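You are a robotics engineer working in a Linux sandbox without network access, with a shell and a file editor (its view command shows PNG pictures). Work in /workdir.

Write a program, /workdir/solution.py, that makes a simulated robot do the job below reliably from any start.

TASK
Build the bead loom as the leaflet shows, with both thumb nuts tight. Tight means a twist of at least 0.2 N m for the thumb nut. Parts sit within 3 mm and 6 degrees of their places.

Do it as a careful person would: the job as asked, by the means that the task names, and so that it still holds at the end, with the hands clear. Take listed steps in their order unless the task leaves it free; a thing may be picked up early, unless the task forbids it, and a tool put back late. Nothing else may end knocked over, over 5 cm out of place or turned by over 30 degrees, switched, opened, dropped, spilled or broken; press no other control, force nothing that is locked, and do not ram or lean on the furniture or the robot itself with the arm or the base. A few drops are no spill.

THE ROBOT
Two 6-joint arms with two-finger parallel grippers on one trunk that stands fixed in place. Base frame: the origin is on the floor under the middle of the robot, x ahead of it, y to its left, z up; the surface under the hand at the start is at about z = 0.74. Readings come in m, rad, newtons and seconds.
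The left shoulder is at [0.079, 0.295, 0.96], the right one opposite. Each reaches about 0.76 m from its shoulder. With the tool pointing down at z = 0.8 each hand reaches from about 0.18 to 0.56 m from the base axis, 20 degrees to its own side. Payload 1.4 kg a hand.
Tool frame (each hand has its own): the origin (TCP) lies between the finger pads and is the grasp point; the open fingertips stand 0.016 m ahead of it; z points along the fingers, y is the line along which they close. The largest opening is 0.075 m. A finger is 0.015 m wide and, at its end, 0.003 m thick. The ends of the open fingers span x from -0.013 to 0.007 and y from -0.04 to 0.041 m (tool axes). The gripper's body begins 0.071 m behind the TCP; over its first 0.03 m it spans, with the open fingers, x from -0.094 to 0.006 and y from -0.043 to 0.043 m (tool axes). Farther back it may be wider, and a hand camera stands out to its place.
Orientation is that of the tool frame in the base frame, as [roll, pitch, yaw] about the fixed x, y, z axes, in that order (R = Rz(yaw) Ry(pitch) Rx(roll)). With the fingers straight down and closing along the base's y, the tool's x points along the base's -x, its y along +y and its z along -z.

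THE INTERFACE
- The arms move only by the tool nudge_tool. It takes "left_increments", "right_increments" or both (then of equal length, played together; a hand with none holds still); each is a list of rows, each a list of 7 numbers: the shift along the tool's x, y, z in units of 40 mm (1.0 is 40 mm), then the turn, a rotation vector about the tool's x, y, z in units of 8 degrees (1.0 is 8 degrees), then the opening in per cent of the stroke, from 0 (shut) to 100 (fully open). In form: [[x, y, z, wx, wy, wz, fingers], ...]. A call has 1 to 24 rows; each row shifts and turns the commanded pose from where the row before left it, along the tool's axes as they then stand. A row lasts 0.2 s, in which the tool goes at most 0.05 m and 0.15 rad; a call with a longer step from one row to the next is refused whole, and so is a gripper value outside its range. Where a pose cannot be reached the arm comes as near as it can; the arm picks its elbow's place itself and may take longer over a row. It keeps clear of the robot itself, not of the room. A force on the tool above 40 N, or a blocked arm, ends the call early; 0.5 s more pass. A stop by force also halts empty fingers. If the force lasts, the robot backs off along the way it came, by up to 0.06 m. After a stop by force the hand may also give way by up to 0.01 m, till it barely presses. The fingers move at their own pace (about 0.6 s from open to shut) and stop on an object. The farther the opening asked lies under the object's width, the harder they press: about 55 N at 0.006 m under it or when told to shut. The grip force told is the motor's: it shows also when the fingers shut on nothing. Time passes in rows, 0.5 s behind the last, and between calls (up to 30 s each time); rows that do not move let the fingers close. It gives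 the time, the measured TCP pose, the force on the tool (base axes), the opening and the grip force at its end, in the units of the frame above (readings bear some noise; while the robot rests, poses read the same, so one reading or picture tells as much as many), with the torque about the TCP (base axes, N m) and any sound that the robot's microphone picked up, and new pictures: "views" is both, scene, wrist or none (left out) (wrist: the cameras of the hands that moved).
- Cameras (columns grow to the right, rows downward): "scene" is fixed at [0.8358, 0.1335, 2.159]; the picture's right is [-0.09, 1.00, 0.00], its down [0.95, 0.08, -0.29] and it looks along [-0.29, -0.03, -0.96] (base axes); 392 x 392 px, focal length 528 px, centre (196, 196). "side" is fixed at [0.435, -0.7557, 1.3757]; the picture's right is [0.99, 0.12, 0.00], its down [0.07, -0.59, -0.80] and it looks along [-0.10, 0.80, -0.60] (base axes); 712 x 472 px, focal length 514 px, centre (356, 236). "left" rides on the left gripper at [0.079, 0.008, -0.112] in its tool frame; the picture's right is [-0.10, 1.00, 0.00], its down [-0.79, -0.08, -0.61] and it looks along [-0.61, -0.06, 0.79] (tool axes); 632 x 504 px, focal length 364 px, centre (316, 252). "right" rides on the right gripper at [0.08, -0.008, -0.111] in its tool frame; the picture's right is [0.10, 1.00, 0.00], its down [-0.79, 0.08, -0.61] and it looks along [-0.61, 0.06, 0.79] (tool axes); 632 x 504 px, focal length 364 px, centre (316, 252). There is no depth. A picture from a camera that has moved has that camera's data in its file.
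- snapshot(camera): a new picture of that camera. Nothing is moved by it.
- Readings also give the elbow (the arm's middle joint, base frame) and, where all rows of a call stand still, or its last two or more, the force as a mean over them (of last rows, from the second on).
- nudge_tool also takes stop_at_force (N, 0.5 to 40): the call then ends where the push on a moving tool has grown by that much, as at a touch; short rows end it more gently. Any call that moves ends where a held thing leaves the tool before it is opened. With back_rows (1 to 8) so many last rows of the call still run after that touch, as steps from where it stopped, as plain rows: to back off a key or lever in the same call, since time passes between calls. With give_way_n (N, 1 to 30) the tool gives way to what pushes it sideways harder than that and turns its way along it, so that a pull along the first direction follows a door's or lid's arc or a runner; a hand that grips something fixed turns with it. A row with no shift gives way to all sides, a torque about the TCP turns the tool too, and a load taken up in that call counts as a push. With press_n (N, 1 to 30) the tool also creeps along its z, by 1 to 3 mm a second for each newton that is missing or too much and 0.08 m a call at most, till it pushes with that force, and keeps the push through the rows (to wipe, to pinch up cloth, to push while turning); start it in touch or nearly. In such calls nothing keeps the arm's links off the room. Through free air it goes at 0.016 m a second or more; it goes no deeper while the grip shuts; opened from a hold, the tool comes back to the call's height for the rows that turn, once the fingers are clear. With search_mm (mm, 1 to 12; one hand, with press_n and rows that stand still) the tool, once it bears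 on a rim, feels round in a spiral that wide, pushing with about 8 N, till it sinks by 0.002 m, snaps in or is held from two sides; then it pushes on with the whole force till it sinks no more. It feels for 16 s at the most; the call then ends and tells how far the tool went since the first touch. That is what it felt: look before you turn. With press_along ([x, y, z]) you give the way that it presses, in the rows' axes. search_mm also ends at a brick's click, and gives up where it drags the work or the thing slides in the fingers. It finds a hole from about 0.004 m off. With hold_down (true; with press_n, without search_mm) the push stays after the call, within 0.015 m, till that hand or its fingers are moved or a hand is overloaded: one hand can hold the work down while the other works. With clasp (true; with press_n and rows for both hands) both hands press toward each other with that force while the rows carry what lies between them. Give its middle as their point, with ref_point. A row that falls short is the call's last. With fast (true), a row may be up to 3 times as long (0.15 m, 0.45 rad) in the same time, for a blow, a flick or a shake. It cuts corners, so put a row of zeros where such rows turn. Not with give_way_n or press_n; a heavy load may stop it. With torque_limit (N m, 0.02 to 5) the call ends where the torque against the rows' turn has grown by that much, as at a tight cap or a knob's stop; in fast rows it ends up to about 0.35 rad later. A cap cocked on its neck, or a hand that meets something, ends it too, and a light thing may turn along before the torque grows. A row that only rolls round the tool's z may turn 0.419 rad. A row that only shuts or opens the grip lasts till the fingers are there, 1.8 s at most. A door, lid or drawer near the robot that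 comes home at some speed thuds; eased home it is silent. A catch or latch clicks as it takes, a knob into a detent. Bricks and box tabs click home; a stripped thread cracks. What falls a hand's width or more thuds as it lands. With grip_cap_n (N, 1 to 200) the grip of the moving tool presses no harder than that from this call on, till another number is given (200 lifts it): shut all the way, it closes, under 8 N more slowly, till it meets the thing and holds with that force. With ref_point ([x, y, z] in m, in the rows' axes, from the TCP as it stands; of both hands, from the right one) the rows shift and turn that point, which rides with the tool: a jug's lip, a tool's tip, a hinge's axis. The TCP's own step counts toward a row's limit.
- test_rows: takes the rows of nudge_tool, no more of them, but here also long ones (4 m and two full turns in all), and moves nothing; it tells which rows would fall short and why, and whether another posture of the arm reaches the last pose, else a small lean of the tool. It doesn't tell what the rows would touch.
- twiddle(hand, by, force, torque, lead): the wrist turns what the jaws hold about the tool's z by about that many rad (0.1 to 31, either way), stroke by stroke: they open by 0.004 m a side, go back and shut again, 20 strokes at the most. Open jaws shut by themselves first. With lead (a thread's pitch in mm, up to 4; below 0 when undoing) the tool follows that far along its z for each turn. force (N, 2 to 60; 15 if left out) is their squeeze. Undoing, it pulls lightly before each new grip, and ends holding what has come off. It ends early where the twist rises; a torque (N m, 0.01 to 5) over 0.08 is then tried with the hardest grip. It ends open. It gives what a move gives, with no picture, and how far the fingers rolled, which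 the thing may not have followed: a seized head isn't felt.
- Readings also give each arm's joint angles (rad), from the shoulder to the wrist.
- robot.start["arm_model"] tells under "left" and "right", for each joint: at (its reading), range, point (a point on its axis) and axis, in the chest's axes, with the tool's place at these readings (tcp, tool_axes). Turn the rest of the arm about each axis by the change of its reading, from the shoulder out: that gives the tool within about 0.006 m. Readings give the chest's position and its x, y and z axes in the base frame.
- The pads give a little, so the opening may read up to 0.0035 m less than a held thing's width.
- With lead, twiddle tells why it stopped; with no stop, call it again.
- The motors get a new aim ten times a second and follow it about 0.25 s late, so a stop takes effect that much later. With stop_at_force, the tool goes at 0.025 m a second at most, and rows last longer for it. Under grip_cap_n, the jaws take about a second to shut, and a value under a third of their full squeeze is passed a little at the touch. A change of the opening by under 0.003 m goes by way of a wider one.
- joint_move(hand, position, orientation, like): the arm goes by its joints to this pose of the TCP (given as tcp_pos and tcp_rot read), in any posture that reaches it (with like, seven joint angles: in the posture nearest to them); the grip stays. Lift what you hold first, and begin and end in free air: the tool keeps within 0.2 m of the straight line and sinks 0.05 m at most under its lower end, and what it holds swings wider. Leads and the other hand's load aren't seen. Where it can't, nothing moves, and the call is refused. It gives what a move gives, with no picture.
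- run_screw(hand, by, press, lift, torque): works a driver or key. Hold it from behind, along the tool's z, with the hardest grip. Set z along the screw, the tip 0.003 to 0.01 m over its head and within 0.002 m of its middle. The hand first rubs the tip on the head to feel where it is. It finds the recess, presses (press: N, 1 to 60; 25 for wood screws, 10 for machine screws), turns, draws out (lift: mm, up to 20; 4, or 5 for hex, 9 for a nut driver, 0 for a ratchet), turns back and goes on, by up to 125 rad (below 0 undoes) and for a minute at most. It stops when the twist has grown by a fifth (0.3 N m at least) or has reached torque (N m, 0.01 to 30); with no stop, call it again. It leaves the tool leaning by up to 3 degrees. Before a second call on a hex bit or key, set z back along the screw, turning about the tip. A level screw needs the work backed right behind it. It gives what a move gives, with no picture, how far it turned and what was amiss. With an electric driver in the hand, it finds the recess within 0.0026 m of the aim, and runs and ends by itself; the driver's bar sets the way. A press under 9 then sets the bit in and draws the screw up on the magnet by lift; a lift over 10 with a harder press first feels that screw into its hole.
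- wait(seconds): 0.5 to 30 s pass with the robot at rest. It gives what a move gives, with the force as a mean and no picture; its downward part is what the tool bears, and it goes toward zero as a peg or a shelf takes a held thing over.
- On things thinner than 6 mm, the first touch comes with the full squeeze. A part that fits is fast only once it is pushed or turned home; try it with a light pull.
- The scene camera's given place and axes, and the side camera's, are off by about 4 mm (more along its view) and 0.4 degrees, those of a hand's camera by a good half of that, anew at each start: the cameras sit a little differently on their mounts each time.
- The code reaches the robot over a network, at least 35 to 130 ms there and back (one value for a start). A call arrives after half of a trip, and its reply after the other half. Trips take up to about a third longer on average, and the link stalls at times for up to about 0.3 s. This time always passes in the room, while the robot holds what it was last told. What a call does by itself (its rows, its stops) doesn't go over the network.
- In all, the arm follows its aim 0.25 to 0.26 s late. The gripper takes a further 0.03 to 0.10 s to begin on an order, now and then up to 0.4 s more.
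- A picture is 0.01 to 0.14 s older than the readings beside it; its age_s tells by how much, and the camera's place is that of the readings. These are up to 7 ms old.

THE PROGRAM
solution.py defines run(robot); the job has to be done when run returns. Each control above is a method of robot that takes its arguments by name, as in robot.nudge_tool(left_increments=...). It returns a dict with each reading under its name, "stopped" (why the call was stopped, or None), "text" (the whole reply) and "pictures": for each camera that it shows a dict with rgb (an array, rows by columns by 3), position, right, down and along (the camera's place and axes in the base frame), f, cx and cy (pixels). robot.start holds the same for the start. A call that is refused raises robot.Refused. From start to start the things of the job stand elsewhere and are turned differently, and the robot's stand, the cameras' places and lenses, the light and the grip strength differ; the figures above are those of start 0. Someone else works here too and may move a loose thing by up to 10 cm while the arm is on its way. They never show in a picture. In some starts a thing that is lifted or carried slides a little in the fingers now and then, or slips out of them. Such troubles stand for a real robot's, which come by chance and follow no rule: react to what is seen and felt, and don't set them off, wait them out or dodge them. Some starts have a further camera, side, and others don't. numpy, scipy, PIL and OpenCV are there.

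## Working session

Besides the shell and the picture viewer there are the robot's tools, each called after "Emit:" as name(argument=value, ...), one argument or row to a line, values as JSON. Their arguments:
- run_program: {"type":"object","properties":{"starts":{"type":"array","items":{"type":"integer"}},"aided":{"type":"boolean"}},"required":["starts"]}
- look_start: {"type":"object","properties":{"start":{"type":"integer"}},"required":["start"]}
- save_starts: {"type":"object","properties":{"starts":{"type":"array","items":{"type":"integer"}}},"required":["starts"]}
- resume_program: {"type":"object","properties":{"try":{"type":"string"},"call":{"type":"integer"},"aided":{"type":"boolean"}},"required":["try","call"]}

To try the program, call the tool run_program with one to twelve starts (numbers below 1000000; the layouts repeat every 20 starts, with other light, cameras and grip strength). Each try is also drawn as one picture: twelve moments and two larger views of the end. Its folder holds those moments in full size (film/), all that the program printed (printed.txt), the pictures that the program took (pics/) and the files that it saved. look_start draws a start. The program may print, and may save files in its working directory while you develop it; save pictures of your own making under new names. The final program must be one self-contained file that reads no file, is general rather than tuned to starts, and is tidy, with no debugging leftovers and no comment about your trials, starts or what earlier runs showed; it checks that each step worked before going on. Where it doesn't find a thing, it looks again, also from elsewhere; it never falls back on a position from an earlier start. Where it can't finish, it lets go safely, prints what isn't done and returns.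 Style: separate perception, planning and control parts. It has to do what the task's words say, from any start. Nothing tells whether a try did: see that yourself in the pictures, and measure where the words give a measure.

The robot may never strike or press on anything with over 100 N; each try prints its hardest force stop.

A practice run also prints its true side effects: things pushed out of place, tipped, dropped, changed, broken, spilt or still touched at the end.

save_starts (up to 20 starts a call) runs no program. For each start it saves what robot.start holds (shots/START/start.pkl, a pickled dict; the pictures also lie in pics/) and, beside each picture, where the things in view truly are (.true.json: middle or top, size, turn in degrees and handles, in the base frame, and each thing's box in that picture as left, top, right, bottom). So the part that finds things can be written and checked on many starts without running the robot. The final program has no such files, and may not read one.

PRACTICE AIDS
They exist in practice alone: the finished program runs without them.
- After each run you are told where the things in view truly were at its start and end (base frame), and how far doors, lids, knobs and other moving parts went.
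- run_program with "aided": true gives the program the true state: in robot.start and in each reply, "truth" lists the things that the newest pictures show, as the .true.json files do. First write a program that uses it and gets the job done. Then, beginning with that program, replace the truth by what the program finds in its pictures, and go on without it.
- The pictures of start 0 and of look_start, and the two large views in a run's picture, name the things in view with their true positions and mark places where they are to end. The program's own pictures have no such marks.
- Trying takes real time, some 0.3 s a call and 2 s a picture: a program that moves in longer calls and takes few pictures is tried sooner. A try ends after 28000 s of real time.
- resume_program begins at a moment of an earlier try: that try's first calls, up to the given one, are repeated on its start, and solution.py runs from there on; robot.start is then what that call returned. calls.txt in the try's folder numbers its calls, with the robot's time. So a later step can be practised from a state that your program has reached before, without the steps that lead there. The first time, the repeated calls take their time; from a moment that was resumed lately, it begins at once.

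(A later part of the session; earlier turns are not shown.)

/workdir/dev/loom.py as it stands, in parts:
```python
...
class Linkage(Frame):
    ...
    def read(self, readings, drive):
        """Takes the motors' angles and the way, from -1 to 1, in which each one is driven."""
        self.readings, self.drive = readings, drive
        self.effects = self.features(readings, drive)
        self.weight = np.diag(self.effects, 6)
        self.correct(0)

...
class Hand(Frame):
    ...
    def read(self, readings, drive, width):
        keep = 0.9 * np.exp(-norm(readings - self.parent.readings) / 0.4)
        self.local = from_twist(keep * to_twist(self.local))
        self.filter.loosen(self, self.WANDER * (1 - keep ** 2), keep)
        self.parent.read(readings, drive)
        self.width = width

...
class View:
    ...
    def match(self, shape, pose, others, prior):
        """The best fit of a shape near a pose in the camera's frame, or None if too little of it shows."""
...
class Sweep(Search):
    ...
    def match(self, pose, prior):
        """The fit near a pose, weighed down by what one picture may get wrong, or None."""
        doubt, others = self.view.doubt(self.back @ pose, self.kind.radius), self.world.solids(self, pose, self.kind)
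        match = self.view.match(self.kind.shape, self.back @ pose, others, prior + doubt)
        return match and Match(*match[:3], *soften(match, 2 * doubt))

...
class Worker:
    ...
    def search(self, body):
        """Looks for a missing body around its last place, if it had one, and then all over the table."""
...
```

```bash
cd /workdir && cat src/p6*.py
```

```text
# ==================================================================================================
# Planning: where the parts go, how they are grasped and along which way they are carried
# ==================================================================================================

Seat = namedtuple("Seat", "kind local depth")  # a pose on the base, and the height over it of the first touch
Grasp = namedtuple("Grasp", "tool width depth cost")  # the tool's pose on the part, and the height that frees it
Plan = namedtuple("Plan", "cost hand body grasp gap key")  # gap is the room by each finger; key names the plan
Stage = namedtuple("Stage", "cost plan pose")  # a way to take a part, and a pose to put it down in
Rake = namedtuple("Rake", "cost hand body tool pull")

NUT_OPENING, NUT_LIFT, THREAD = 37.0, 19.0, 6.3
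RELAY = 7  # the cost of laying a part down and taking it again
TILTS, BACK_TILTS = (0, 10, 20, 30, 38, 45, 51), (-15, -27, -35)
# Places from which the left hand surveys the table: x, y, z, heading and tilt.
LOOKOUTS = [(340, 130, 1010, -10, 15), (250, 110, 990, -25, 6), (380, 70, 980, -55, 15),
            (420, 200, 990, -20, 28), (420, 430, 995, 12, 25), (275, 440, 1000, 20, 6), (285, 390, 990, -55, 5)]
MORE_LOOKOUTS = [(270, 500, 990, 55, 8), (440, 470, 960, 35, 25), (450, 300, 970, 0, 30), (300, 300, 970, -20, 4),
                 (440, 130, 960, -25, 30), (400, 100, 950, -45, 15), (260, 60, 950, -45, 4)]


def parking_pose(side):
    return shift(230, 500 * side, 1000) @ aim(45 * side, 6)


def lookouts(hand, places):
    return [shift(x, hand.side * y, z) @ aim(hand.side * heading, tilt) for x, y, z, heading, tilt in places]


def off_centre(tool, point):
    """A measure of how badly the camera of a tool at this pose sees a point past the fingers."""
    sight = carry(inverse(tool), point) - CAMERA_PLACE
    return np.arccos(unit(sight) @ unit(np.array([-0.3, 0, 1]))) + norm(sight) / 800


def close_views(world, point, count=3):
    """Hands and tool poses that show a point well, each from another side."""
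    target, views = CAMERA_PLACE + 280 * unit(np.array([-0.35, 0, 1])), []
    angles = np.array(list(itertools.product(range(-120, 121, 20), (0, 12, 24, 36, 48))))
    tools = np.array([shift(*point) @ aim(heading, tilt) @ shift(*-target) for heading, tilt in angles])
    costs = (angles[:, 1] / 25) ** 2 + np.maximum(26 - world.clearance(tools, gripper_points(FULL_OPENING)), 0)
    costs = np.array([costs + strain(hand, tools) for hand in world.hands.values()])
    while len(views) < count and costs.min() < 12:
        row, column = np.unravel_index(costs.argmin(), costs.shape)
        views.append((list(world.hands.values())[row], tools[column]))
        costs[:, np.abs(angles[:, 0] - angles[column, 0]) < 50] = np.inf
    return views


def seats(base_pose):
    """The places of all parts in the order of the leaflet; far cheeks come before near ones."""
    left = np.sign(base_pose[1, 0]) or 1
    far = np.sign(base_pose[0, 1]) or 1
    ends, across = (left, -left), turn(Z, np.pi / 2)

    def at(end, x, y, z):
        return shift(end * x, y, BASE_TOP + z) @ turn(Z, np.pi * (end < 0))

    return ([Seat(CHEEK, at(end, MORTISE_X, row * MORTISE_Y, 0.4), 12.5) for end in ends for row in (far, -far)]
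            + [Seat(BAR, at(end, STUD_X, 0, 12.9) @ across, 22.5) for end in ends]
            + [Seat(NUT, at(end, STUD_X, 0, 22.7 + THREAD), 7.0) for end in ends]
            + [Seat(ROLLER, at(end, MORTISE_X + 21.1, 0, 34.2) @ across, 25.0) for end in ends]
            + [Seat(REED, at(end, MORTISE_X - 15, 0, 61.3) @ across, 17.0) for end in ends]
            + [Seat(kind, at(end, PEG_X, 0, 0.5), 31.5) for kind, end in zip((TEAL, RED), ends)])


def is_seated(world, body, seat):
    """Tells whether a part is within 3 mm and 6 degrees of its seat; a nut may be anywhere on the thread."""
    kind, local = body.kind, inverse(world.base.pose @ seat.local) @ body.pose
    offset, axis = carry(local, kind.middle) - kind.middle, X if kind.axis is None else kind.axis
    offset[2] -= np.clip(offset[2], -THREAD, 0) * (kind is NUT)
    cosine = axis @ local[:3, :3] @ axis
    cosine = min(cosine if kind in (CHEEK, NUT) else abs(cosine), local[2, 2] if kind.axis is None else 1)
    return norm(offset) < 3 and cosine > np.cos(6 * DEG)


def grasp_at(point, heading, tilt, width, top, cost=0.0):
    """The fingertips reach down to this point of a part whose top is at that height."""
    tips = 8 * np.cos(tilt * DEG) + 6.5 * abs(np.sin(tilt * DEG))
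    tool = shift(*point) @ turn(Z, heading * DEG) @ shift(z=tips) @ aim(0, tilt) @ shift(-0.5, 0, -8)
    return Grasp(tool, width, top - point[2], cost + ((tilt - 15) / 25) ** 2)


def fallen_grasps(stance, point, level, headings, width, top, tilts=TILTS + BACK_TILTS):
    """Grasps on a part that lies in this stance, with the fingertips at that level by one of its points."""
    grasps = [grasp_at((*carry(stance, point)[:2], level), heading, tilt, width, top)
              for heading in headings for tilt in tilts]
    return [grasp._replace(tool=inverse(stance) @ grasp.tool, cost=2 + grasp.cost / 4) for grasp in grasps]


def rod_grasps(radius):
    return [grasp_at((x, 0, z), 0, tilt, 2 * radius, radius, abs(x) / 20 + (z > -5))
            for x in (-22, -10, 0, 10) for z in (-8, -4) for tilt in TILTS]


GRASPS = {
    BASE: [grasp_at((0, 7 * np.sin(tilt * DEG), 22), 90, tilt, 2 * PEG_X + 7, PEG_TOP) for tilt in TILTS],
    CHEEK: [grasp_at((-15, 0, 52), heading, tilt, 30, 72) for heading in (90, -90) for tilt in TILTS]
    + [grasp_at((-12, 0, 42), heading, tilt, 12, 72, 1.5) for heading in (0, 180) for tilt in TILTS]
    + [grasp for side in STANCES[CHEEK][1:] for grasp in fallen_grasps(side, (-15, 0, 62), 2, (90, -90), 30, 12)
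       + fallen_grasps(side, (0, 0, -9), 2, (90, -90), 40, 12, (-15, 10, 30))
       + fallen_grasps(side, (-47, 0, 6), 2, (0, 180), 12, 12, (-15, 10, 30))],
    BAR: [grasp_at((x, 0, 2), 0, tilt, 22, BAR_HEIGHT, abs(x) / 30) for x in (-22, -14, -7, 0, 7) for tilt in TILTS],
    ROLLER: rod_grasps(11),
    REED: rod_grasps(6),
    NUT: [grasp_at((0, 0, 2.5), 0, tilt, 26, NUT_HEIGHT) for tilt in TILTS]
    + [grasp_at((x, 0, 2.5), 0, 51, 26, NUT_HEIGHT, -x / 2) for x in (-4, -7)]
    + fallen_grasps(STANCES[NUT][1], (0, 0, 8), 6, (0, 180), 26, 26)
    + fallen_grasps(STANCES[NUT][2], (0, 0, 8), 2, (0,), 26, NUT_HEIGHT, (38, 45)),
    TEAL: [grasp_at((0, 0, 17), 0, tilt, 34, 36) for tilt in TILTS]
    + [grasp_at((x, 0, 20), 0, 57, 34, 36, -x / 2) for x in (0, -5, -9)]
    + fallen_grasps(STANCES[TEAL][1], (0, 0, 20), 9, (0, 180), 34, 34),
}
GRASPS[RED] = GRASPS[TEAL]


def symmetries(kind):
    """The turns that leave a part looking the same, and what each costs in a grasp."""
    count = 1 if kind is CHEEK else 24 if kind.axis is Z else 2
    rolls = (0, 15, -15, 30, -30, 45, -45) if kind.axis is X else (0,)
    flips = [SAME, shift(*2 * kind.middle) @ turn(X, np.pi)] if kind in (TEAL, RED) else [SAME]
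    choices = list(itertools.product(flips, range(count), rolls))
    turns = np.array([flip @ turn(Z, 2 * np.pi * k / count) @ turn(X, roll * DEG) for flip, k, roll in choices])
    return turns, np.array([(roll / 20) ** 2 for _, _, roll in choices])


def upward(tool):
    """The steepest direction in which open fingers leave a part without brushing it."""
    return unit(Z - tool[:3, 1] * tool[2, 1])


def gripper_points(opening):
    """Points on the fingers, the palm and the camera, in the tool's frame."""
    points = []
    for z in (16, 12, 8, 3, -2, -8, -15, -22, -30, -38, -46, -54, -62):
        low, thick = (np.interp(-z, -FINGER[:, 0], column) for column in FINGER.T[1:])
        for x in np.linspace(low, FINGER_BACK, 3 + int(-low / 9)):
            points += [(x, side * (opening / 2 + y), z) for side in (1, -1) for y in (0, thick)]
    points += itertools.product(*(np.linspace(*span, count) for span, count in zip(PALM, (7, 7, 2))))
    points += [(x, y, z) for x, z in CAMERA_OUTLINE for y in np.linspace(-28, 28, 6)]
    return np.array(points, float)


def crowding(gaps):
    return np.where(gaps > 1, (np.maximum(9 - gaps, 0) / 3) ** 2, np.inf)


def strain(hand, tools):
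    """How awkward each tool pose is for the arm; infinite where it is out of reach."""
    q = hand.parent.true_angles(tools) - hand.parent.terms[:6]
    margin = np.minimum(q - JOINT_LOW, JOINT_HIGH - q).min(-1)
    bend = q[..., 2] - np.arctan2(FOREARM[1], FOREARM[0])
    cost = (np.maximum(0.9 - bend, 0) / 0.3) ** 2 + (np.maximum(0.6 - bend, 0) / 0.12) ** 2
    cost += (np.maximum(0.4 - margin, 0) / 0.15) ** 2 + 0.1 * q[..., 5] ** 2 + 2 * (q[..., 4] - np.pi / 2) ** 2
    return np.where((margin > 0.08) & (bend > 0.22), cost, np.inf)


def pose_costs(hand, tools, rise):
    return (strain(hand, tools) + strain(hand, shift(z=rise) @ tools)) / 2


def grasp_costs(world, kind, poses, tool, opening, rise, without):
    """For each hand, and each of these poses of a part, the cost of having the tool at that pose on it."""
    tools, target = poses @ tool, carry(inverse(tool), kind.middle)
    reach = np.array([pose_costs(hand, tools, rise) for hand in world.hands.values()])
    usable = np.isfinite(reach).any(0)
    if usable.any():
        hidden = world.clearance(tools[usable], np.linspace(CAMERA_PLACE, target, 24)[:-3], without) < 0
        reach[:, usable] += crowding(world.clearance(tools[usable], gripper_points(opening), without)) + 1.5 * hidden
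    return reach


def cheapest(plans):
    return min((plan for plan in plans if plan.cost < np.inf), key=lambda plan: plan.cost, default=None)


def pick_plans(world, body):
    """For each hand and grasp, the best way to take a part where it is.

    Where the fingers find no room, their tips may wedge in between the part and what it lies against,
    or push a like part aside.
    """
    turns, extra = symmetries(body.kind)
    plans, itself = {}, [body] * (body.kind is not BASE)
    alike = [other for other in world.bodies if other.kind is body.kind and other.parent is not world.base]
    for gap, without, penalty in ((8, itself, 0), (5, itself, 1.5), (2.5, itself, 6), (-2, itself, 15), (4, alike, 25)):
        if gap < 5 and any(plan.cost < penalty for plan in plans.values()):
            break
        for index, grasp in enumerate(GRASPS[body.kind]):
            opening, rise = grasp.width + 2 * gap, grasp.depth + 22
            costs = grasp_costs(world, body.kind, body.pose @ turns, grasp.tool, opening, rise, without)
            for hand, row in zip(world.hands.values(), costs + extra + penalty + grasp.cost):
                if row.min() < plans.get((hand, index), (np.inf,))[0]:
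                    turned = grasp._replace(tool=turns[row.argmin()] @ grasp.tool)
                    plans[hand, index] = Plan(row.min(), hand, body, turned, max(gap, 2.5), (body, hand, index))
    return plans


def place_costs(world, seat, without):
    """For each hand and grasp, the cost of putting a part into a seat. A cheek held from its face may swivel."""
    turns, extra = symmetries(seat.kind)
    poses, result = world.base.pose @ seat.local @ turns, {}
    for index, grasp in enumerate(GRASPS[seat.kind]):
        costs = grasp_costs(world, seat.kind, poses, grasp.tool, grasp.width + 6, seat.depth + 20, without)
        costs += 2 * extra + 20 * (seat.kind is CHEEK and grasp.tool[2, 2] > -0.6)
        result.update({(hand, index): row.min() for hand, row in zip(world.hands.values(), costs)})
    return result


def choose_pick(world, bodies, open_seats, setbacks):
    """Shares like parts out among their seats. Returns the part for the first seat, and its plan or None.

    setbacks holds an extra cost for the plans that have been tried.
    """
    picks = [pick_plans(world, body) for body in bodies]
    table = [[cheapest(plan._replace(cost=plan.cost + places[key] + setbacks[plan.key]) for key, plan in plans.items())
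              for plans in picks] for places in (place_costs(world, seat, bodies) for seat in open_seats)]
    costs = np.array([[min(plan.cost, 60) if plan else 60 for plan in row] for row in table])
    chosen = linear_sum_assignment(costs * np.linspace(1.05, 1, len(costs))[:, None])[1][0]
    return bodies[chosen], table[0][chosen] if costs[0, chosen] < 60 else None


def choose_place(world, body, seat):
    """The best of the like poses on the base for a part in a hand, or None."""
    hand, (turns, extra) = body.parent, symmetries(body.kind)
    tools = world.base.pose @ seat.local @ turns @ inverse(body.local)
    costs = pose_costs(hand, tools, seat.depth + 20) + 4 * tools[:, 2, 1] ** 2 / 0.1
    gaps = world.clearance(tools, gripper_points(hand.width + 6), [body])
    costs += crowding(np.where(gaps > -3, np.maximum(gaps, 1.1), gaps))
    sight = np.linspace(CAMERA_PLACE, carry(body.local, body.kind.middle), 24)[:-3]
    costs += 1.5 * (world.clearance(tools, sight, [body]) < 0)
    return seat.local @ turns[costs.argmin()] if np.isfinite(costs.min()) else None


def free_spots(world, body, count=5):
    """Places on the table, well apart and in easy reach, with room to put a part down."""
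    spots = np.mgrid[300:561:20, -460:461:20, TABLE:TABLE + 1].reshape(3, -1).T
    ring = np.array([(*point, 6) for radius in (10, 30, 50, 70, 90) for point in circle(radius, radius // 3)])
    poses = np.array([shift(*spot) for spot in spots])
    room = sum(world.clearance(poses, ring[norm(ring[:, :2]) < radius], [body]) > 8 for radius in (35, 55, 75, 95))
    merits = 100 * room - np.abs(spots[:, 0] - 430) - np.abs(np.abs(spots[:, 1]) - 150) / 4
    merits, chosen = merits * (world.overhang(spots) < -body.kind.radius / 2 - 15), []
    while len(chosen) < count and merits.max() > body.kind.radius:
        chosen.append(spots[merits.argmax()])
        merits[norm(spots - chosen[-1]) < 90] = 0
    return chosen


def staging_poses(world, body):
    """Poses in all of a part's stances in which it has room on the table."""
    kind = body.kind
    lies = [turn(Z, heading * DEG) @ shift(*-carry(stance, kind.middle)[:2]) @ stance for stance in STANCES[kind]
            for heading in range(0, 360, 360 if is_round(kind, stance) else 30)]
    poses = np.reshape([shift(*spot) @ lie for spot in free_spots(world, body) for lie in lies], (-1, 4, 4))
    return poses[world.clearance(shift(z=3) @ poses, kind.shape.edges[::3, 0], [body]) > 8]


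def choose_stage(world, body, plans, seat):
    """The best of these ways to hold a part for laying it down, or None.

    If a seat is given, the part has to get there afterwards, at once or by being laid down once more.
    """
    kind, (turns, extra), hands = body.kind, symmetries(body.kind), list(world.hands.values())
    poses = staging_poses(world, body)[:, None] @ turns
    if not len(poses):
        return None

    def costs(grasp):
        found = grasp_costs(world, kind, poses.reshape(-1, 4, 4), grasp.tool, grasp.width + 12, 30, [body])
        return found.reshape(len(hands), *poses.shape[:2]) + extra

    onward, stages = np.zeros(len(poses)), []
    if seat:
        places = place_costs(world, seat, [body])
        seating = np.array([[[places[hand, index]] for hand in hands] for index in range(len(GRASPS[kind]))])
        holding = np.array([costs(grasp).min(2) + grasp.cost for grasp in GRASPS[kind]])
        relaying = (holding + (holding + seating).min((0, 1))).min(2, keepdims=True) + RELAY
        onward = (holding + np.minimum(seating, relaying)).min((0, 1))
    for plan in sorted(plans, key=lambda plan: plan.cost)[:20]:
        table = plan.cost + costs(plan.grasp)[hands.index(plan.hand)] + onward[:, None]
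        stages.append(Stage(table.min() + RELAY, plan, poses.reshape(-1, 4, 4)[table.argmin()]))
    return cheapest(stages)


def remoteness(base_pose):
    """How far the farthest cheek's place is from the shoulder nearer to it."""
    towers = carry(base_pose, [(110 * end, MORTISE_Y * row, 0) for end in (1, -1) for row in (1, -1)])
    return np.min([norm((towers - shoulder(side))[:, :2]) for side in (1, -1)], axis=0).max()


def choose_drag(world):
    """A grasp on the pegs, and a pose in better reach to which the base can slide, or None."""
    base, without = world.base, [world.base] + world.held(world.base)
    outline = base.kind.shape.edges[:, 0]
    outline, goals = outline[outline[:, 2] == 0][::3] + 6 * Z, []
    for x, y, angle in itertools.product(range(-160, 1, 20), range(-100, 101, 20), range(-90, 91, 10)):
        goal = shift(x, y) @ base.pose @ turn(Z, angle * DEG)
        cost = max(remoteness(goal), 540) + 50 * goal[0, 0] ** 2 + 0.1 * separation(base.pose, goal, 100)
        if remoteness(goal) < remoteness(base.pose) - 15 and world.overhang(carry(goal, outline)).max() < 25:
            goals.append((cost, goal))

    def dragging(plan, tools):
        gaps = world.clearance(tools, gripper_points(plan.grasp.width), without)
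        return plan._replace(cost=plan.cost + (strain(plan.hand, tools) + crowding(gaps - 12)).max())

    plans = pick_plans(world, base).values()
    for _, goal in sorted(goals, key=lambda item: item[0]):
        path = np.array(between(base.pose, goal, 8))
        if world.clearance(path[-1:], outline, without)[0] > 12 and world.clearance(path, outline, without).min() > 10:
            if plan := cheapest(dragging(plan, path @ plan.grasp.tool) for plan in plans):
                return plan, goal
    return None


def choose_rake(world, body):
    """The best way for shut fingers to reach over a low part's far edge and draw it nearer, or None.

    A round part slides off a finger unless its flat side faces the pull.
    """
    corners, points, rakes = carry(body.pose, body.kind.hull), gripper_points(0), []
    sides, top = ConvexHull(corners[:, :2]).equations, corners[:, 2].max()
    ends, rolls = ((0,), (90, -90)) if body.kind.axis is Z else ((-30, 30), (0, 45, -45, 70, -70, 90, -90))
    leans = list(itertools.product(range(20, 71, 5), rolls))
    for hand, end, veer in itertools.product(world.hands.values(), ends, (0, 15, -15, 30, -30)):
        spot = carry(body.pose, body.kind.middle + end * X)
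        x, y, _ = spot - shoulder(hand.side)
        heading = turn(Z, np.arctan2(y, x) + veer * DEG)
        way = heading[:3, 0]
        edge = np.min(-(sides @ [*spot[:2], 1]) / np.maximum(sides[:, :2] @ way[:2], 1e-6))
        tip, tools = np.r_[spot[:2], top - 7] + (edge + 6) * way, []
        for lean, roll in leans:
            tool = heading @ turn(Y, -lean * DEG) @ turn(Z, roll * DEG) @ DOWN
            tools.append(shift(*tip - min(carry(tool, points[points[:, 2] > 15]), key=lambda point: point[2])) @ tool)
        tools = np.array(tools)
        costs = pose_costs(hand, tools, 22) + (veer / 30) ** 2 + (np.array(leans)[:, 0] / 30) ** 2
        costs += crowding(world.clearance(tools, points, [body]))
        for length in (25, 45, 65):
            moved = shift(*-length * way)
            astray = world.overhang(carry(moved, spot)) > max(world.overhang(spot), 10)
            if astray or world.clearance(moved[None], corners + 3 * Z, [body])[0] < 4:
                break
            costs += crowding(world.clearance(moved @ tools, points, [body])) / 2
            rakes.append(Rake(costs.min() - length / 10, hand, body, tools[costs.argmin()], -length * way))
    return cheapest(rakes)


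def nut_tool(axis, heading, tilt):
    """The tool's pose on a nut that is anywhere on the thread over this seat."""
    return axis @ grasp_at((0, 0, 4.5), heading, tilt, 26, NUT_HEIGHT).tool


def choose_strokes(world, nut, axis):
    """The hand, the tilt and the run of headings for the best clockwise stroke on a nut, or None.

    The fingers are shut during a stroke, open at its ends, and lifted on their way back.
    """
    headings, strokes = np.arange(540, -1, -5), []
    for tilt in (0, 10, 15, 20, 25, 30, 35):
        tools = np.array([nut_tool(axis, heading, tilt) for heading in headings])
        shut, wide, lifted = (world.clearance(shift(z=lift) @ tools, gripper_points(opening), [nut])
                              for opening, lift in ((26, 0), (NUT_OPENING, 0), (NUT_OPENING, NUT_LIFT)))
        for hand in world.hands.values():
            costs = pose_costs(hand, tools, NUT_LIFT + 5)
            usable = (shut > 3.5) & (lifted > 6) & (costs < 4)
            for first, last in itertools.combinations(np.flatnonzero(usable & (wide > 4.5)), 2):
                run = slice(first, last + 1)
                if 8 < last - first < 37 and usable[run].all():
                    room = min(shut[run].min(), wide[first], wide[last], 7)
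                    strokes.append((min(last - first, 32) - 4 * costs[run].mean() + 3 * room, hand, tilt, headings[run]))
    return max(strokes, key=lambda stroke: stroke[0])[1:] if strokes else None


def eased(count):
    """Fractions of a way, one a row, that start and end slowly."""
    fractions = np.arange(1, count + 1) / count
    return fractions - 0.11 * np.sin(2 * np.pi * fractions)


def within_reach(hand, tool):
    """The pose, drawn toward the shoulder as far as the arm needs."""
    inward = unit((shoulder(hand.side) - tool[:3, 3]) * [1, 1, 0])
    tools = np.array([shift(*inward * step) @ tool for step in np.arange(0, 200, 2)])
    return tools[np.isfinite(strain(hand, tools)).argmax()]


def between(first, last, count):
    """Poses along the straight way from one pose to another, the first left out."""
    twist = to_twist(inverse(first) @ last)
    return [first @ from_twist(twist * k / count) for k in range(1, count + 1)]


def route(world, hand, goal):
    """Joint readings, one set a row, that lead up, across at the lowest safe height and down to the goal."""
    held = world.held(hand)
    points = np.vstack([gripper_points(hand.width)] + [carry(body.local, body.kind.hull) for body in held])
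    best = None
    for height in np.arange(55, 260, 25):
        tops = [shift(z=max(0, TABLE + height - carry(pose, points)[:, 2].min())) @ pose for pose in (hand.pose, goal)]
        up, down = ([hand.readings_at(within_reach(hand, pose))
                     for pose in [end] + between(end, top, int(np.ceil((top - end)[2, 3] / 25)))]
                    for end, top in zip((hand.pose, goal), tops))
        across = up[-1] + (down[-1] - up[-1]) * eased(1 + int(np.abs(down[-1] - up[-1]).max() / 0.075))[:, None]
        tools = np.array([hand.pose_at(q) for q in [up[-1], *across]])
        gap = world.clearance(tools, points, held).min()
        if best is None or gap > best[0] + 3:
            best = gap, np.array([*up[1:], *across, *down[-2::-1]])
        if gap >= 25:
            break
    return best[1]
```

```bash
cd /workdir && ls runs | tail -50 | tr '\n' ' '; echo; cat dev/lg.py; cat dev/sm.py; grep -h "in hand" runs/03[02]_*/log.txt | head -5
```

```text
025_start107 025_start108 025_start109 026_start110 026_start111 026_start112 026_start113 026_start114 026_start115 026_start116 026_start117 026_start118 026_start119 027_start200 027_start201 027_start202 027_start203 027_start204 027_start205 028_start201 028_start203 028_start211 029_start206 029_start207 029_start208 029_start220 029_start222 029_start231 030_start120 030_start121 030_start122 030_start123 030_start124 030_start125 030_start126 030_start127 031_start2 032_start128 032_start129 032_start130 032_start131 032_start132 032_start133 032_start134 032_start135 032_start136 032_start137 032_start138 032_start139 033_start128 
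import sys,re
run,lo,hi=sys.argv[1],int(sys.argv[2]),int(sys.argv[3]); pat=sys.argv[4] if len(sys.argv)>4 else '.'; w=int(sys.argv[5]) if len(sys.argv)>5 else 150
for l in open(f'/workdir/runs/{run}/log.txt'):
    m=re.match(r'\[(\d+) ',l)
    if m and lo<=int(m.group(1))<=hi and re.search(pat,l):
        l=re.sub(r'^\[(\d+) \d+s\]',r'\1',l); l=re.sub(r' +',' ',l.strip()); l=l.replace('[ ','[').replace(' ]',']').replace("nudge_tool ",'').replace('| bad: |','|')
        l=re.sub(r"\('base', \[[^]]*\], ([-\d.]+)\)",r'B\1',l); l=re.sub(r"\(' nut', \[[^]]*, 0\.(\d+)\], ([-\d.]+)\)",r'N\1:\2',l); l=re.sub(r'(\d)\.(?=[ \]])',r'\1',l)
        print(l[:w])
import sys,re,glob
# one line per step: calls, seconds, aims, wiggles, troubles
for run in sorted(sum((glob.glob(f'/workdir/runs/{a}*') for a in sys.argv[1:]),[])):
    out=[];aims=wig=0;t0=0;tr=[];plan='';tw=''
    for l in open(run+'/log.txt'):
        m=re.match(r'\[(\d+) (\d+)s\] +(\S+) ?(.*)',l)
        if not m: continue
        n,t,k,rest=int(m[1]),int(m[2]),m[3],m[4]
        if k=='aim': aims+=1
        elif k=='wiggle': wig+=1
        elif k=='plan': plan=rest.split()[0][:3]+rest.split()[-4][0].upper()
        elif k=='step': tw=' T'+rest.split()[1].split('.')[0]+'/'+rest.split()[2][:3]
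        elif k in('TROUBLE','LOST'): tr.append(f'<{n}:{"LOST " if k=="LOST" else ""}{rest.replace("the ","").replace("stopped in row","row")[:42].strip()}>')
        elif k=='done': out.append(f'{plan}@{n} {t-t0}s a{aims}'+(f' w{wig}' if wig else '')+tw+''.join(tr)); aims=wig=0;t0=t;tr=[];tw=''
    print(run.split('/')[-1],' | '.join(out),'||',plan,''.join(tr[:4]),f'end {n} {t}s')
[30 96s] in hand [ 0.3  0.2 -0.6 -0.1 -0.2 -0.1] 29.00
[53 142s] in hand [-0.3  0.7 -0.3  0.2  0.2  0.2] 29.20
[72 183s] in hand [ 0.2 -1.2 -0.1 -0.1 -0.1 -0.1] 29.30
[94 226s] in hand [-0.7 -0.9 -0.8 -0.2  0.5  0. ] 29.30
[114 267s] in hand [ 0.1  0.1 -0.4  0.3 -0.2  0.3] 20.70
```

```bash
cd /workdir && cat dev/harness.py; cat dev/ed.py
```

```text
import os; os.environ['OMP_NUM_THREADS']='1'; os.environ['OPENBLAS_NUM_THREADS']='1'
import sys; sys.path.insert(0,'/workdir/dev'); sys.path.insert(0,'/workdir')
import loom, json, time, pickle, traceback, re, copy
from loom import *
import models
cv2.setNumThreads(1)
np.set_printoptions(precision=1,suppress=True,linewidth=200)
KINDS={k.name:k for k in vars(loom).values() if isinstance(k,Kind)}
def mm(M): M=M.copy(); M[:3,3]*=1000; return M
def truth(s):
    th=json.load(open(f'/workdir/shots/{s%20}/pics/000_scene.true.json'))['things']
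    out=[(n,mm(M)) for n,M in models.truth_poses(th)]
    sp=[t['name'].replace(' thread','') for t in th if 'spool' in t['name']]
    return [(sp.pop(0) if n=='spool' else n,M) for n,M in out]
def overlay(w,view,s=1,jaws=False):
    im=cv2.resize(np.clip(view.image[:,:,::-1],0,255).astype(np.uint8),None,fx=s,fy=s,interpolation=cv2.INTER_CUBIC)
    back=inverse(view.camera.pose)
    items=[(b.kind.shape,b.pose,w.solids(view,b.pose,b.kind,[b])) for b in w.bodies if b.known]
    if jaws: items.append((Hand.JAWS,view.camera.parent.pose,[]))
    for sh,P,so in items:
        for p in view.samples(sh,back@P,so).pixels: cv2.circle(im,tuple(int(v) for v in ((p+.5)*s-.5)*16),16 if s>1.5 else 10,(0,255,0),-1,cv2.LINE_AA,4)
    return im
class Watchdog(BaseException): pass
class Spy:
    "wraps the robot: logs every call"
    def __init__(s,robot,limit): s.r=robot; s.start=robot.start; s.Refused=robot.Refused; s.n=0; s.log=[]; s.out=open('log.txt','w',buffering=1); s.clock=0; s.limit=limit; s.troubles=0
    def say(s,*a):
        f=lambda x:'%.2f'%x if isinstance(x,float) else '' if x is None else [(t['name'][-4:],t['centre'],t['yaw']) for t in x if 'base' in t['name'] or 'nut' in t['name'] and t['centre'][2]>.77] if isinstance(x,list) and x and isinstance(x[0],dict) else x
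        print('[%d %.0fs]'%(s.n,s.clock),*map(f,a),file=s.out)
    def __getattr__(s,name):
        if name.startswith('__'): raise AttributeError(name)
        def call(**k):
            if s.clock>s.limit or os.path.exists('/workdir/STOP'): raise Watchdog()
            try: r=getattr(s.r,name)(**k)
            except s.Refused as e: s.say('!! refused',name,e); raise
            s.n+=1; s.clock=r.get('clock',s.clock)
            s.log.append((s.n,name,k,{a:b for a,b in r.items() if a!='pictures'}))
            t=r['text']; odd=[l for l in t.split('\n') if not re.match(r'^(clock|left_|right_|chest|truth|left joints|right joints)',l) and l.strip()]
            if r.get('stopped') or re.search('short|reach|meet|sound|heard|click|thud',t): s.say('!!',name,'|',' '.join(odd)[:300])
            return r
        return call
def init_truth(w,s):
    tr=truth(s)
    for b in w.bodies:
        if not b.parent and b.kind is not LEAFLET:
            i=[n for n,M in tr].index(b.kind.name); b.put_on_table(tr.pop(i)[1])
def instrument(spy):
    os.makedirs('ov',exist_ok=True); spy.views=[]; spy.moves=[]
    Worker.note=lambda self,*a: spy.say(*a)
    observe=World.observe
    def observe2(self,view,first=()):
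        hand=view.camera.parent; before=hand.pose; m=observe(self,view,first)
        cv2.imwrite('ov/%03d.jpg'%spy.n,overlay(self,view,1.5),[1,80])
        spy.say('   see',hand.name[0],' '.join('%s %.2f/%d'%(b.kind.name[:5],m[b].score,m[b].count) if m.get(b) else b.kind.name[:5]+' -' for b in first),'| bad:',' '.join('%s %.2f/%d'%(b.kind.name[:5],x.score,x.count) for b,x in m.items() if x and x.score<.55 and b not in first),'| hand',to_twist(inverse(before)@hand.pose)[:3])
        spy.views.append((spy.n,hand.name,hand.parent.readings,hand.parent.drive,hand.pose,hand.camera.pose,[(b.kind.name,b.pose) for b in self.bodies if b.known],hand.width))
        return m
    World.observe=observe2
    put,lose=Body.put_on_table,Body.lose
    def put2(self,pose): put(self,pose); spy.say('found',self.kind.name,pose[:3,3],np.degrees(np.arctan2(pose[1,0],pose[0,0])))
    def lose2(self): lose(self); spy.say('LOST',self.kind.name,self.pose[:3,3])
    Body.put_on_table,Body.lose=put2,lose2
    sweep=Worker.sweep
    def sweep2(self,body,hand):
        t=time.process_time(); sweep(self,body,hand); key=body.kind.name
        tr=[(x['centre'],x['yaw'],x['tilt']) for c in spy.log[-1:] for x in c[3].get('truth') or [] if (key in x['name'] or key.replace(' ',' thread ') in x['name']) and 'stand' not in x['name'] and 'rest' not in x['name'] and norm(np.array(x['centre'])*1000-body.pose[:3,3])<250]
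        spy.say('   swept %.1fs'%(time.process_time()-t),body.found,str(tr))
    Worker.sweep=sweep2
    play=Arm.play
    def play2(self,commands,*a,**k):
        q0,c0=self.readings,self.command; play(self,commands,*a,**k)
        spy.moves.append((spy.n,self.name,sys._getframe(2).f_code.co_name,q0,c0,np.array(commands),self.readings,self.hand.width))
    Arm.play=play2
    step=Job.step
    def step2(self,i):
        checkpoint(self,spy); step(self,i)
    Job.step=step2
def checkpoint(job,spy):
    w=job.worker; r=w.robot; w.robot=None; rep={}
    for a in w.arms.values(): a.robot=None; rep[a]=a.reply; a.reply={**a.reply,'pictures':{}}
    class P(pickle.Pickler):
        def persistent_id(s,o): return o.name if isinstance(o,Kind) else None
    P(open('ck_%03d.pkl'%spy.n,'wb')).dump(job)
    w.robot=r
    for a in w.arms.values(): a.robot=r; a.reply=rep[a]
def restore(path,spy):
    class U(pickle.Unpickler):
        def persistent_load(s,n): return KINDS[n]
    job=U(open(path,'rb')).load(); job.worker.robot=spy
    for a in job.worker.arms.values(): a.robot=spy
    return job
def start_number(): return int(re.search(r'start(\d+)',os.getcwd()).group(1))
def wrap(body,limit=1700):
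    def run(robot):
        spy=Spy(robot,limit); instrument(spy); t=time.process_time()
        try: body(spy)
        except (Exception,Watchdog): spy.say(traceback.format_exc()); print(traceback.format_exc()[-300:])
        spy.say('cpu',time.process_time()-t)
        pickle.dump(dict(calls=spy.log,views=spy.views,moves=spy.moves),open('log.pkl','wb'))
    return run
def inject(spy,plan):
    "dev only: plan = {(kind name, nth travel with it): fraction of the route}; opens the fingers there to practise finding fallen parts"
    travel=Worker.travel; count=Counter()
    def travel2(self,arm,goal,look=True):
        held=self.world.held(arm.hand)
        if held:
            count[held[0].kind.name]+=1; f=plan.get((held[0].kind.name,count[held[0].kind.name]))
            if f is not None:
                path=route(self.world,arm.hand,goal); arm.follow(path[:max(1,int(len(path)*f))])
                arm.reset(); arm.set_opening(arm.hand.width+12); arm.set_opening(0); spy.say('INJECT',held[0].kind.name,held[0].pose[:3,3])
                raise Trouble('the part left the hand')
        travel(self,arm,goal,look)
    Worker.travel=travel2
def sub(f,a,b):
    f='/workdir/src/'+f; import glob; f=glob.glob(f+'*')[0]
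    s=open(f).read(); assert s.count(a)==1,(f,a,s.count(a)); open(f,'w').write(s.replace(a,b))
def cut(f,a,b,new):
    "replace from the start of a up to (not including) b"
    f='/workdir/src/'+f; import glob; f=glob.glob(f+'*')[0]
    s=open(f).read(); assert s.count(a)==1,(f,a,s.count(a)); i=s.index(a); j=s.index(b,i+1) if b else len(s); open(f,'w').write(s[:i]+new+s[j:])
```

```bash
cd /workdir && cat > dev/t60.py <<'E'
import glob,re,numpy as np
for run in sorted(glob.glob('/workdir/runs/02[4-6]_*')+glob.glob('/workdir/runs/03[02]_*')):
    L=open(run+'/log.txt').read().split('\n'); kind=''
    for i,l in enumerate(L):
        m=re.match(r'\[(\d+) \d+s\] plan (\w+)',l)
        if m: kind=m[2]
        m=re.match(r'\[(\d+) \d+s\] in hand \[(.*)\] (.*)',l)
        if m:
            v=np.array(m[2].split(),float)
            if np.abs(v[:3]).max()>3.5 or np.abs(v[3:]).max()>5:
                nxt=[x for x in L[i:] if re.search('TROUBLE|done',x)][:1]
                print(run[-12:],m[1],kind,v,m[3],nxt[0][:70] if nxt else '')
E
python dev/t60.py; grep -h "TROUBLE" runs/02[4-6]_*/log.txt runs/03[02]_*/log.txt | sed 's/^\[[^]]*\] //' | cut -c1-70 | sed 's/[0-9]\+/N/g' | sort | uniq -c | sort -rn
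```

```text
     10 TROUBLE the reed is nowhere to be seen
     10 TROUBLE the reed cannot be brought to its place
      5 TROUBLE the fingers lost the nut
      5 TROUBLE the base is not where it was
      5 TROUBLE stopped in row N (left hand): the held thing left the tool; th
      2 TROUBLE the nut is not where it was
      2 TROUBLE the fingers closed to N mm on a bar
      2 TROUBLE stopped in row N (right hand): the held thing left the tool; t
      1 TROUBLE the red spool is not where it was
      1 TROUBLE the nut has moved
      1 TROUBLE the left arm is too short
      1 TROUBLE the cheek sits askew
      1 TROUBLE the bar sits askew
      1 TROUBLE the bar is not where it wasTraceback (most recent call last):
  File "/workdir/dev/t60.py", line 3, in <module>
    L=open(run+'/log.txt').read().split('\n'); kind=''
      ~~~~^^^^^^^^^^^^^^^^
FileNotFoundError: [Errno 2] No such file or directory: '/workdir/runs/024_start1000/log.txt'
```

```bash
cd /workdir && sed -i "s#02\[4-6\]_#02[5-6]_#" dev/t60.py && python dev/t60.py; grep -H "TROUBLE" runs/02[5-6]_*/log.txt runs/03[02]_*/log.txt | grep -v "nowhere\|cannot be" | cut -c6-130
```

```text
025_start104 341 reed [-4.3 -0.3 -1.   0.1  1.6 -0.3] 11.00 [349 885s] done 10
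025_start108 473 red [ 4.2  0.6  0.7 -0.  -1.8 -0. ] 33.00 [488 1187s] done 13
026_start111 314 roller [ 4.8  0.   5.1 -0.4 -0.7 -0.1] 21.00 [324 838s] done 8
026_start111 412 red [ 3.6 -1.2  0.8 -0.9 -1.9 -0. ] 32.60 [425 1058s] done 13
026_start113 378 reed [ 0.2 -0.4  4.3 -0.   0.2 -0.2] 11.10 [386 966s] done 10
026_start115 376 reed [-5.7  0.1 -0.6 -0.1  2.  -0.3] 10.70 [386 981s] done 10
026_start117 127 bar [-4.  -0.3 -1.3  0.4  0.5  0.2] 20.60 [139 326s] done 4
026_start119 47 cheek [-1.9  3.3 -4.1  1.3  1.5 -0.3] 29.20 [56 152s] done 1
030_start120 404 teal [ 1.9 -4.4  0.2 -1.6 -1.1  0.2] 32.50 [416 973s] done 12
030_start122 394 nut [-0.3 -0.4 -7.1  1.8  0.3 -0.2] 24.90 [467 1191s] done 7
030_start124 450 red [ 0.4 -0.8  4.  -0.3 -0.2 -0.1] 32.40 [464 1087s] done 13
030_start125 168 bar [ 8.   0.4  0.7 -0.1  1.7  1. ] 20.90 [179 401s] done 5
030_start126 445 red [ 1.3 -0.2  4.2 -0.2 -0.   0. ] 32.70 [461 1065s] done 13
032_start128 508 reed [1.1 0.1 4.  0.1 0.3 0.1] 11.00 [519 1198s] done 11
032_start133 176 nut [ 0.5 -0.2  4.6 -0.1  1.9 -0.1] 24.70 [259 607s] done 6
032_start133 364 roller [ 1.5 -0.2 -9.1  0.2 -0.3  0.3] 20.40 [369 885s] TROUBLE stopped in row 5 (left hand): the held thing left t
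032_start137 427 reed [-4.6  0.1  0.8  0.  -1.6 -0.6] 11.00 [437 998s] done 11
025_start105/log.txt:[79 196s] TROUBLE the cheek sits askew
025_start105/log.txt:[126 287s] TROUBLE the fingers closed to 0 mm on a bar
025_start105/log.txt:[140 310s] TROUBLE the fingers closed to 0 mm on a bar
025_start107/log.txt:[281 735s] TROUBLE the fingers lost the nut
025_start108/log.txt:[131 308s] TROUBLE the base is not where it was
025_start108/log.txt:[141 338s] TROUBLE the base is not where it was
026_start116/log.txt:[399 974s] TROUBLE stopped in row 7 (left hand): the held thing left the tool; the commanded pose is now
026_start117/log.txt:[91 213s] TROUBLE stopped in row 9 (right hand): the held thing left the tool; the commanded pose is now
026_start119/log.txt:[113 279s] TROUBLE the bar is not where it was
030_start121/log.txt:[216 544s] TROUBLE the fingers lost the nut
030_start121/log.txt:[308 798s] TROUBLE the fingers lost the nut
030_start121/log.txt:[318 823s] TROUBLE the fingers lost the nut
030_start121/log.txt:[320 826s] TROUBLE stopped in row 2 (left hand): the held thing left the tool; the commanded pose is now
030_start121/log.txt:[331 852s] TROUBLE the fingers lost the nut
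030_start123/log.txt:[105 288s] TROUBLE the base is not where it was
030_start123/log.txt:[117 321s] TROUBLE the left arm is too short
030_start124/log.txt:[336 824s] TROUBLE stopped in row 9 (left hand): the held thing left the tool; the commanded pose is now
030_start125/log.txt:[157 357s] TROUBLE the bar sits askew
032_start128/log.txt:[142 338s] TROUBLE the base is not where it was
032_start128/log.txt:[151 366s] TROUBLE the base is not where it was
032_start129/log.txt:[151 357s] TROUBLE the nut has moved
032_start129/log.txt:[257 620s] TROUBLE the nut is not where it was
032_start130/log.txt:[444 1014s] TROUBLE the red spool is not where it was
032_start131/log.txt:[148 342s] TROUBLE the nut is not where it was
032_start132/log.txt:[445 1087s] TROUBLE stopped in row 9 (right hand): the held thing left the tool; the commanded pose is n
032_start133/log.txt:[369 885s] TROUBLE stopped in row 5 (left hand): the held thing left the tool; the commanded pose is now
032_start134/log.txt:[343 823s] TROUBLE stopped in row 8 (left hand): the held thing left the tool; the commanded pose is now
```

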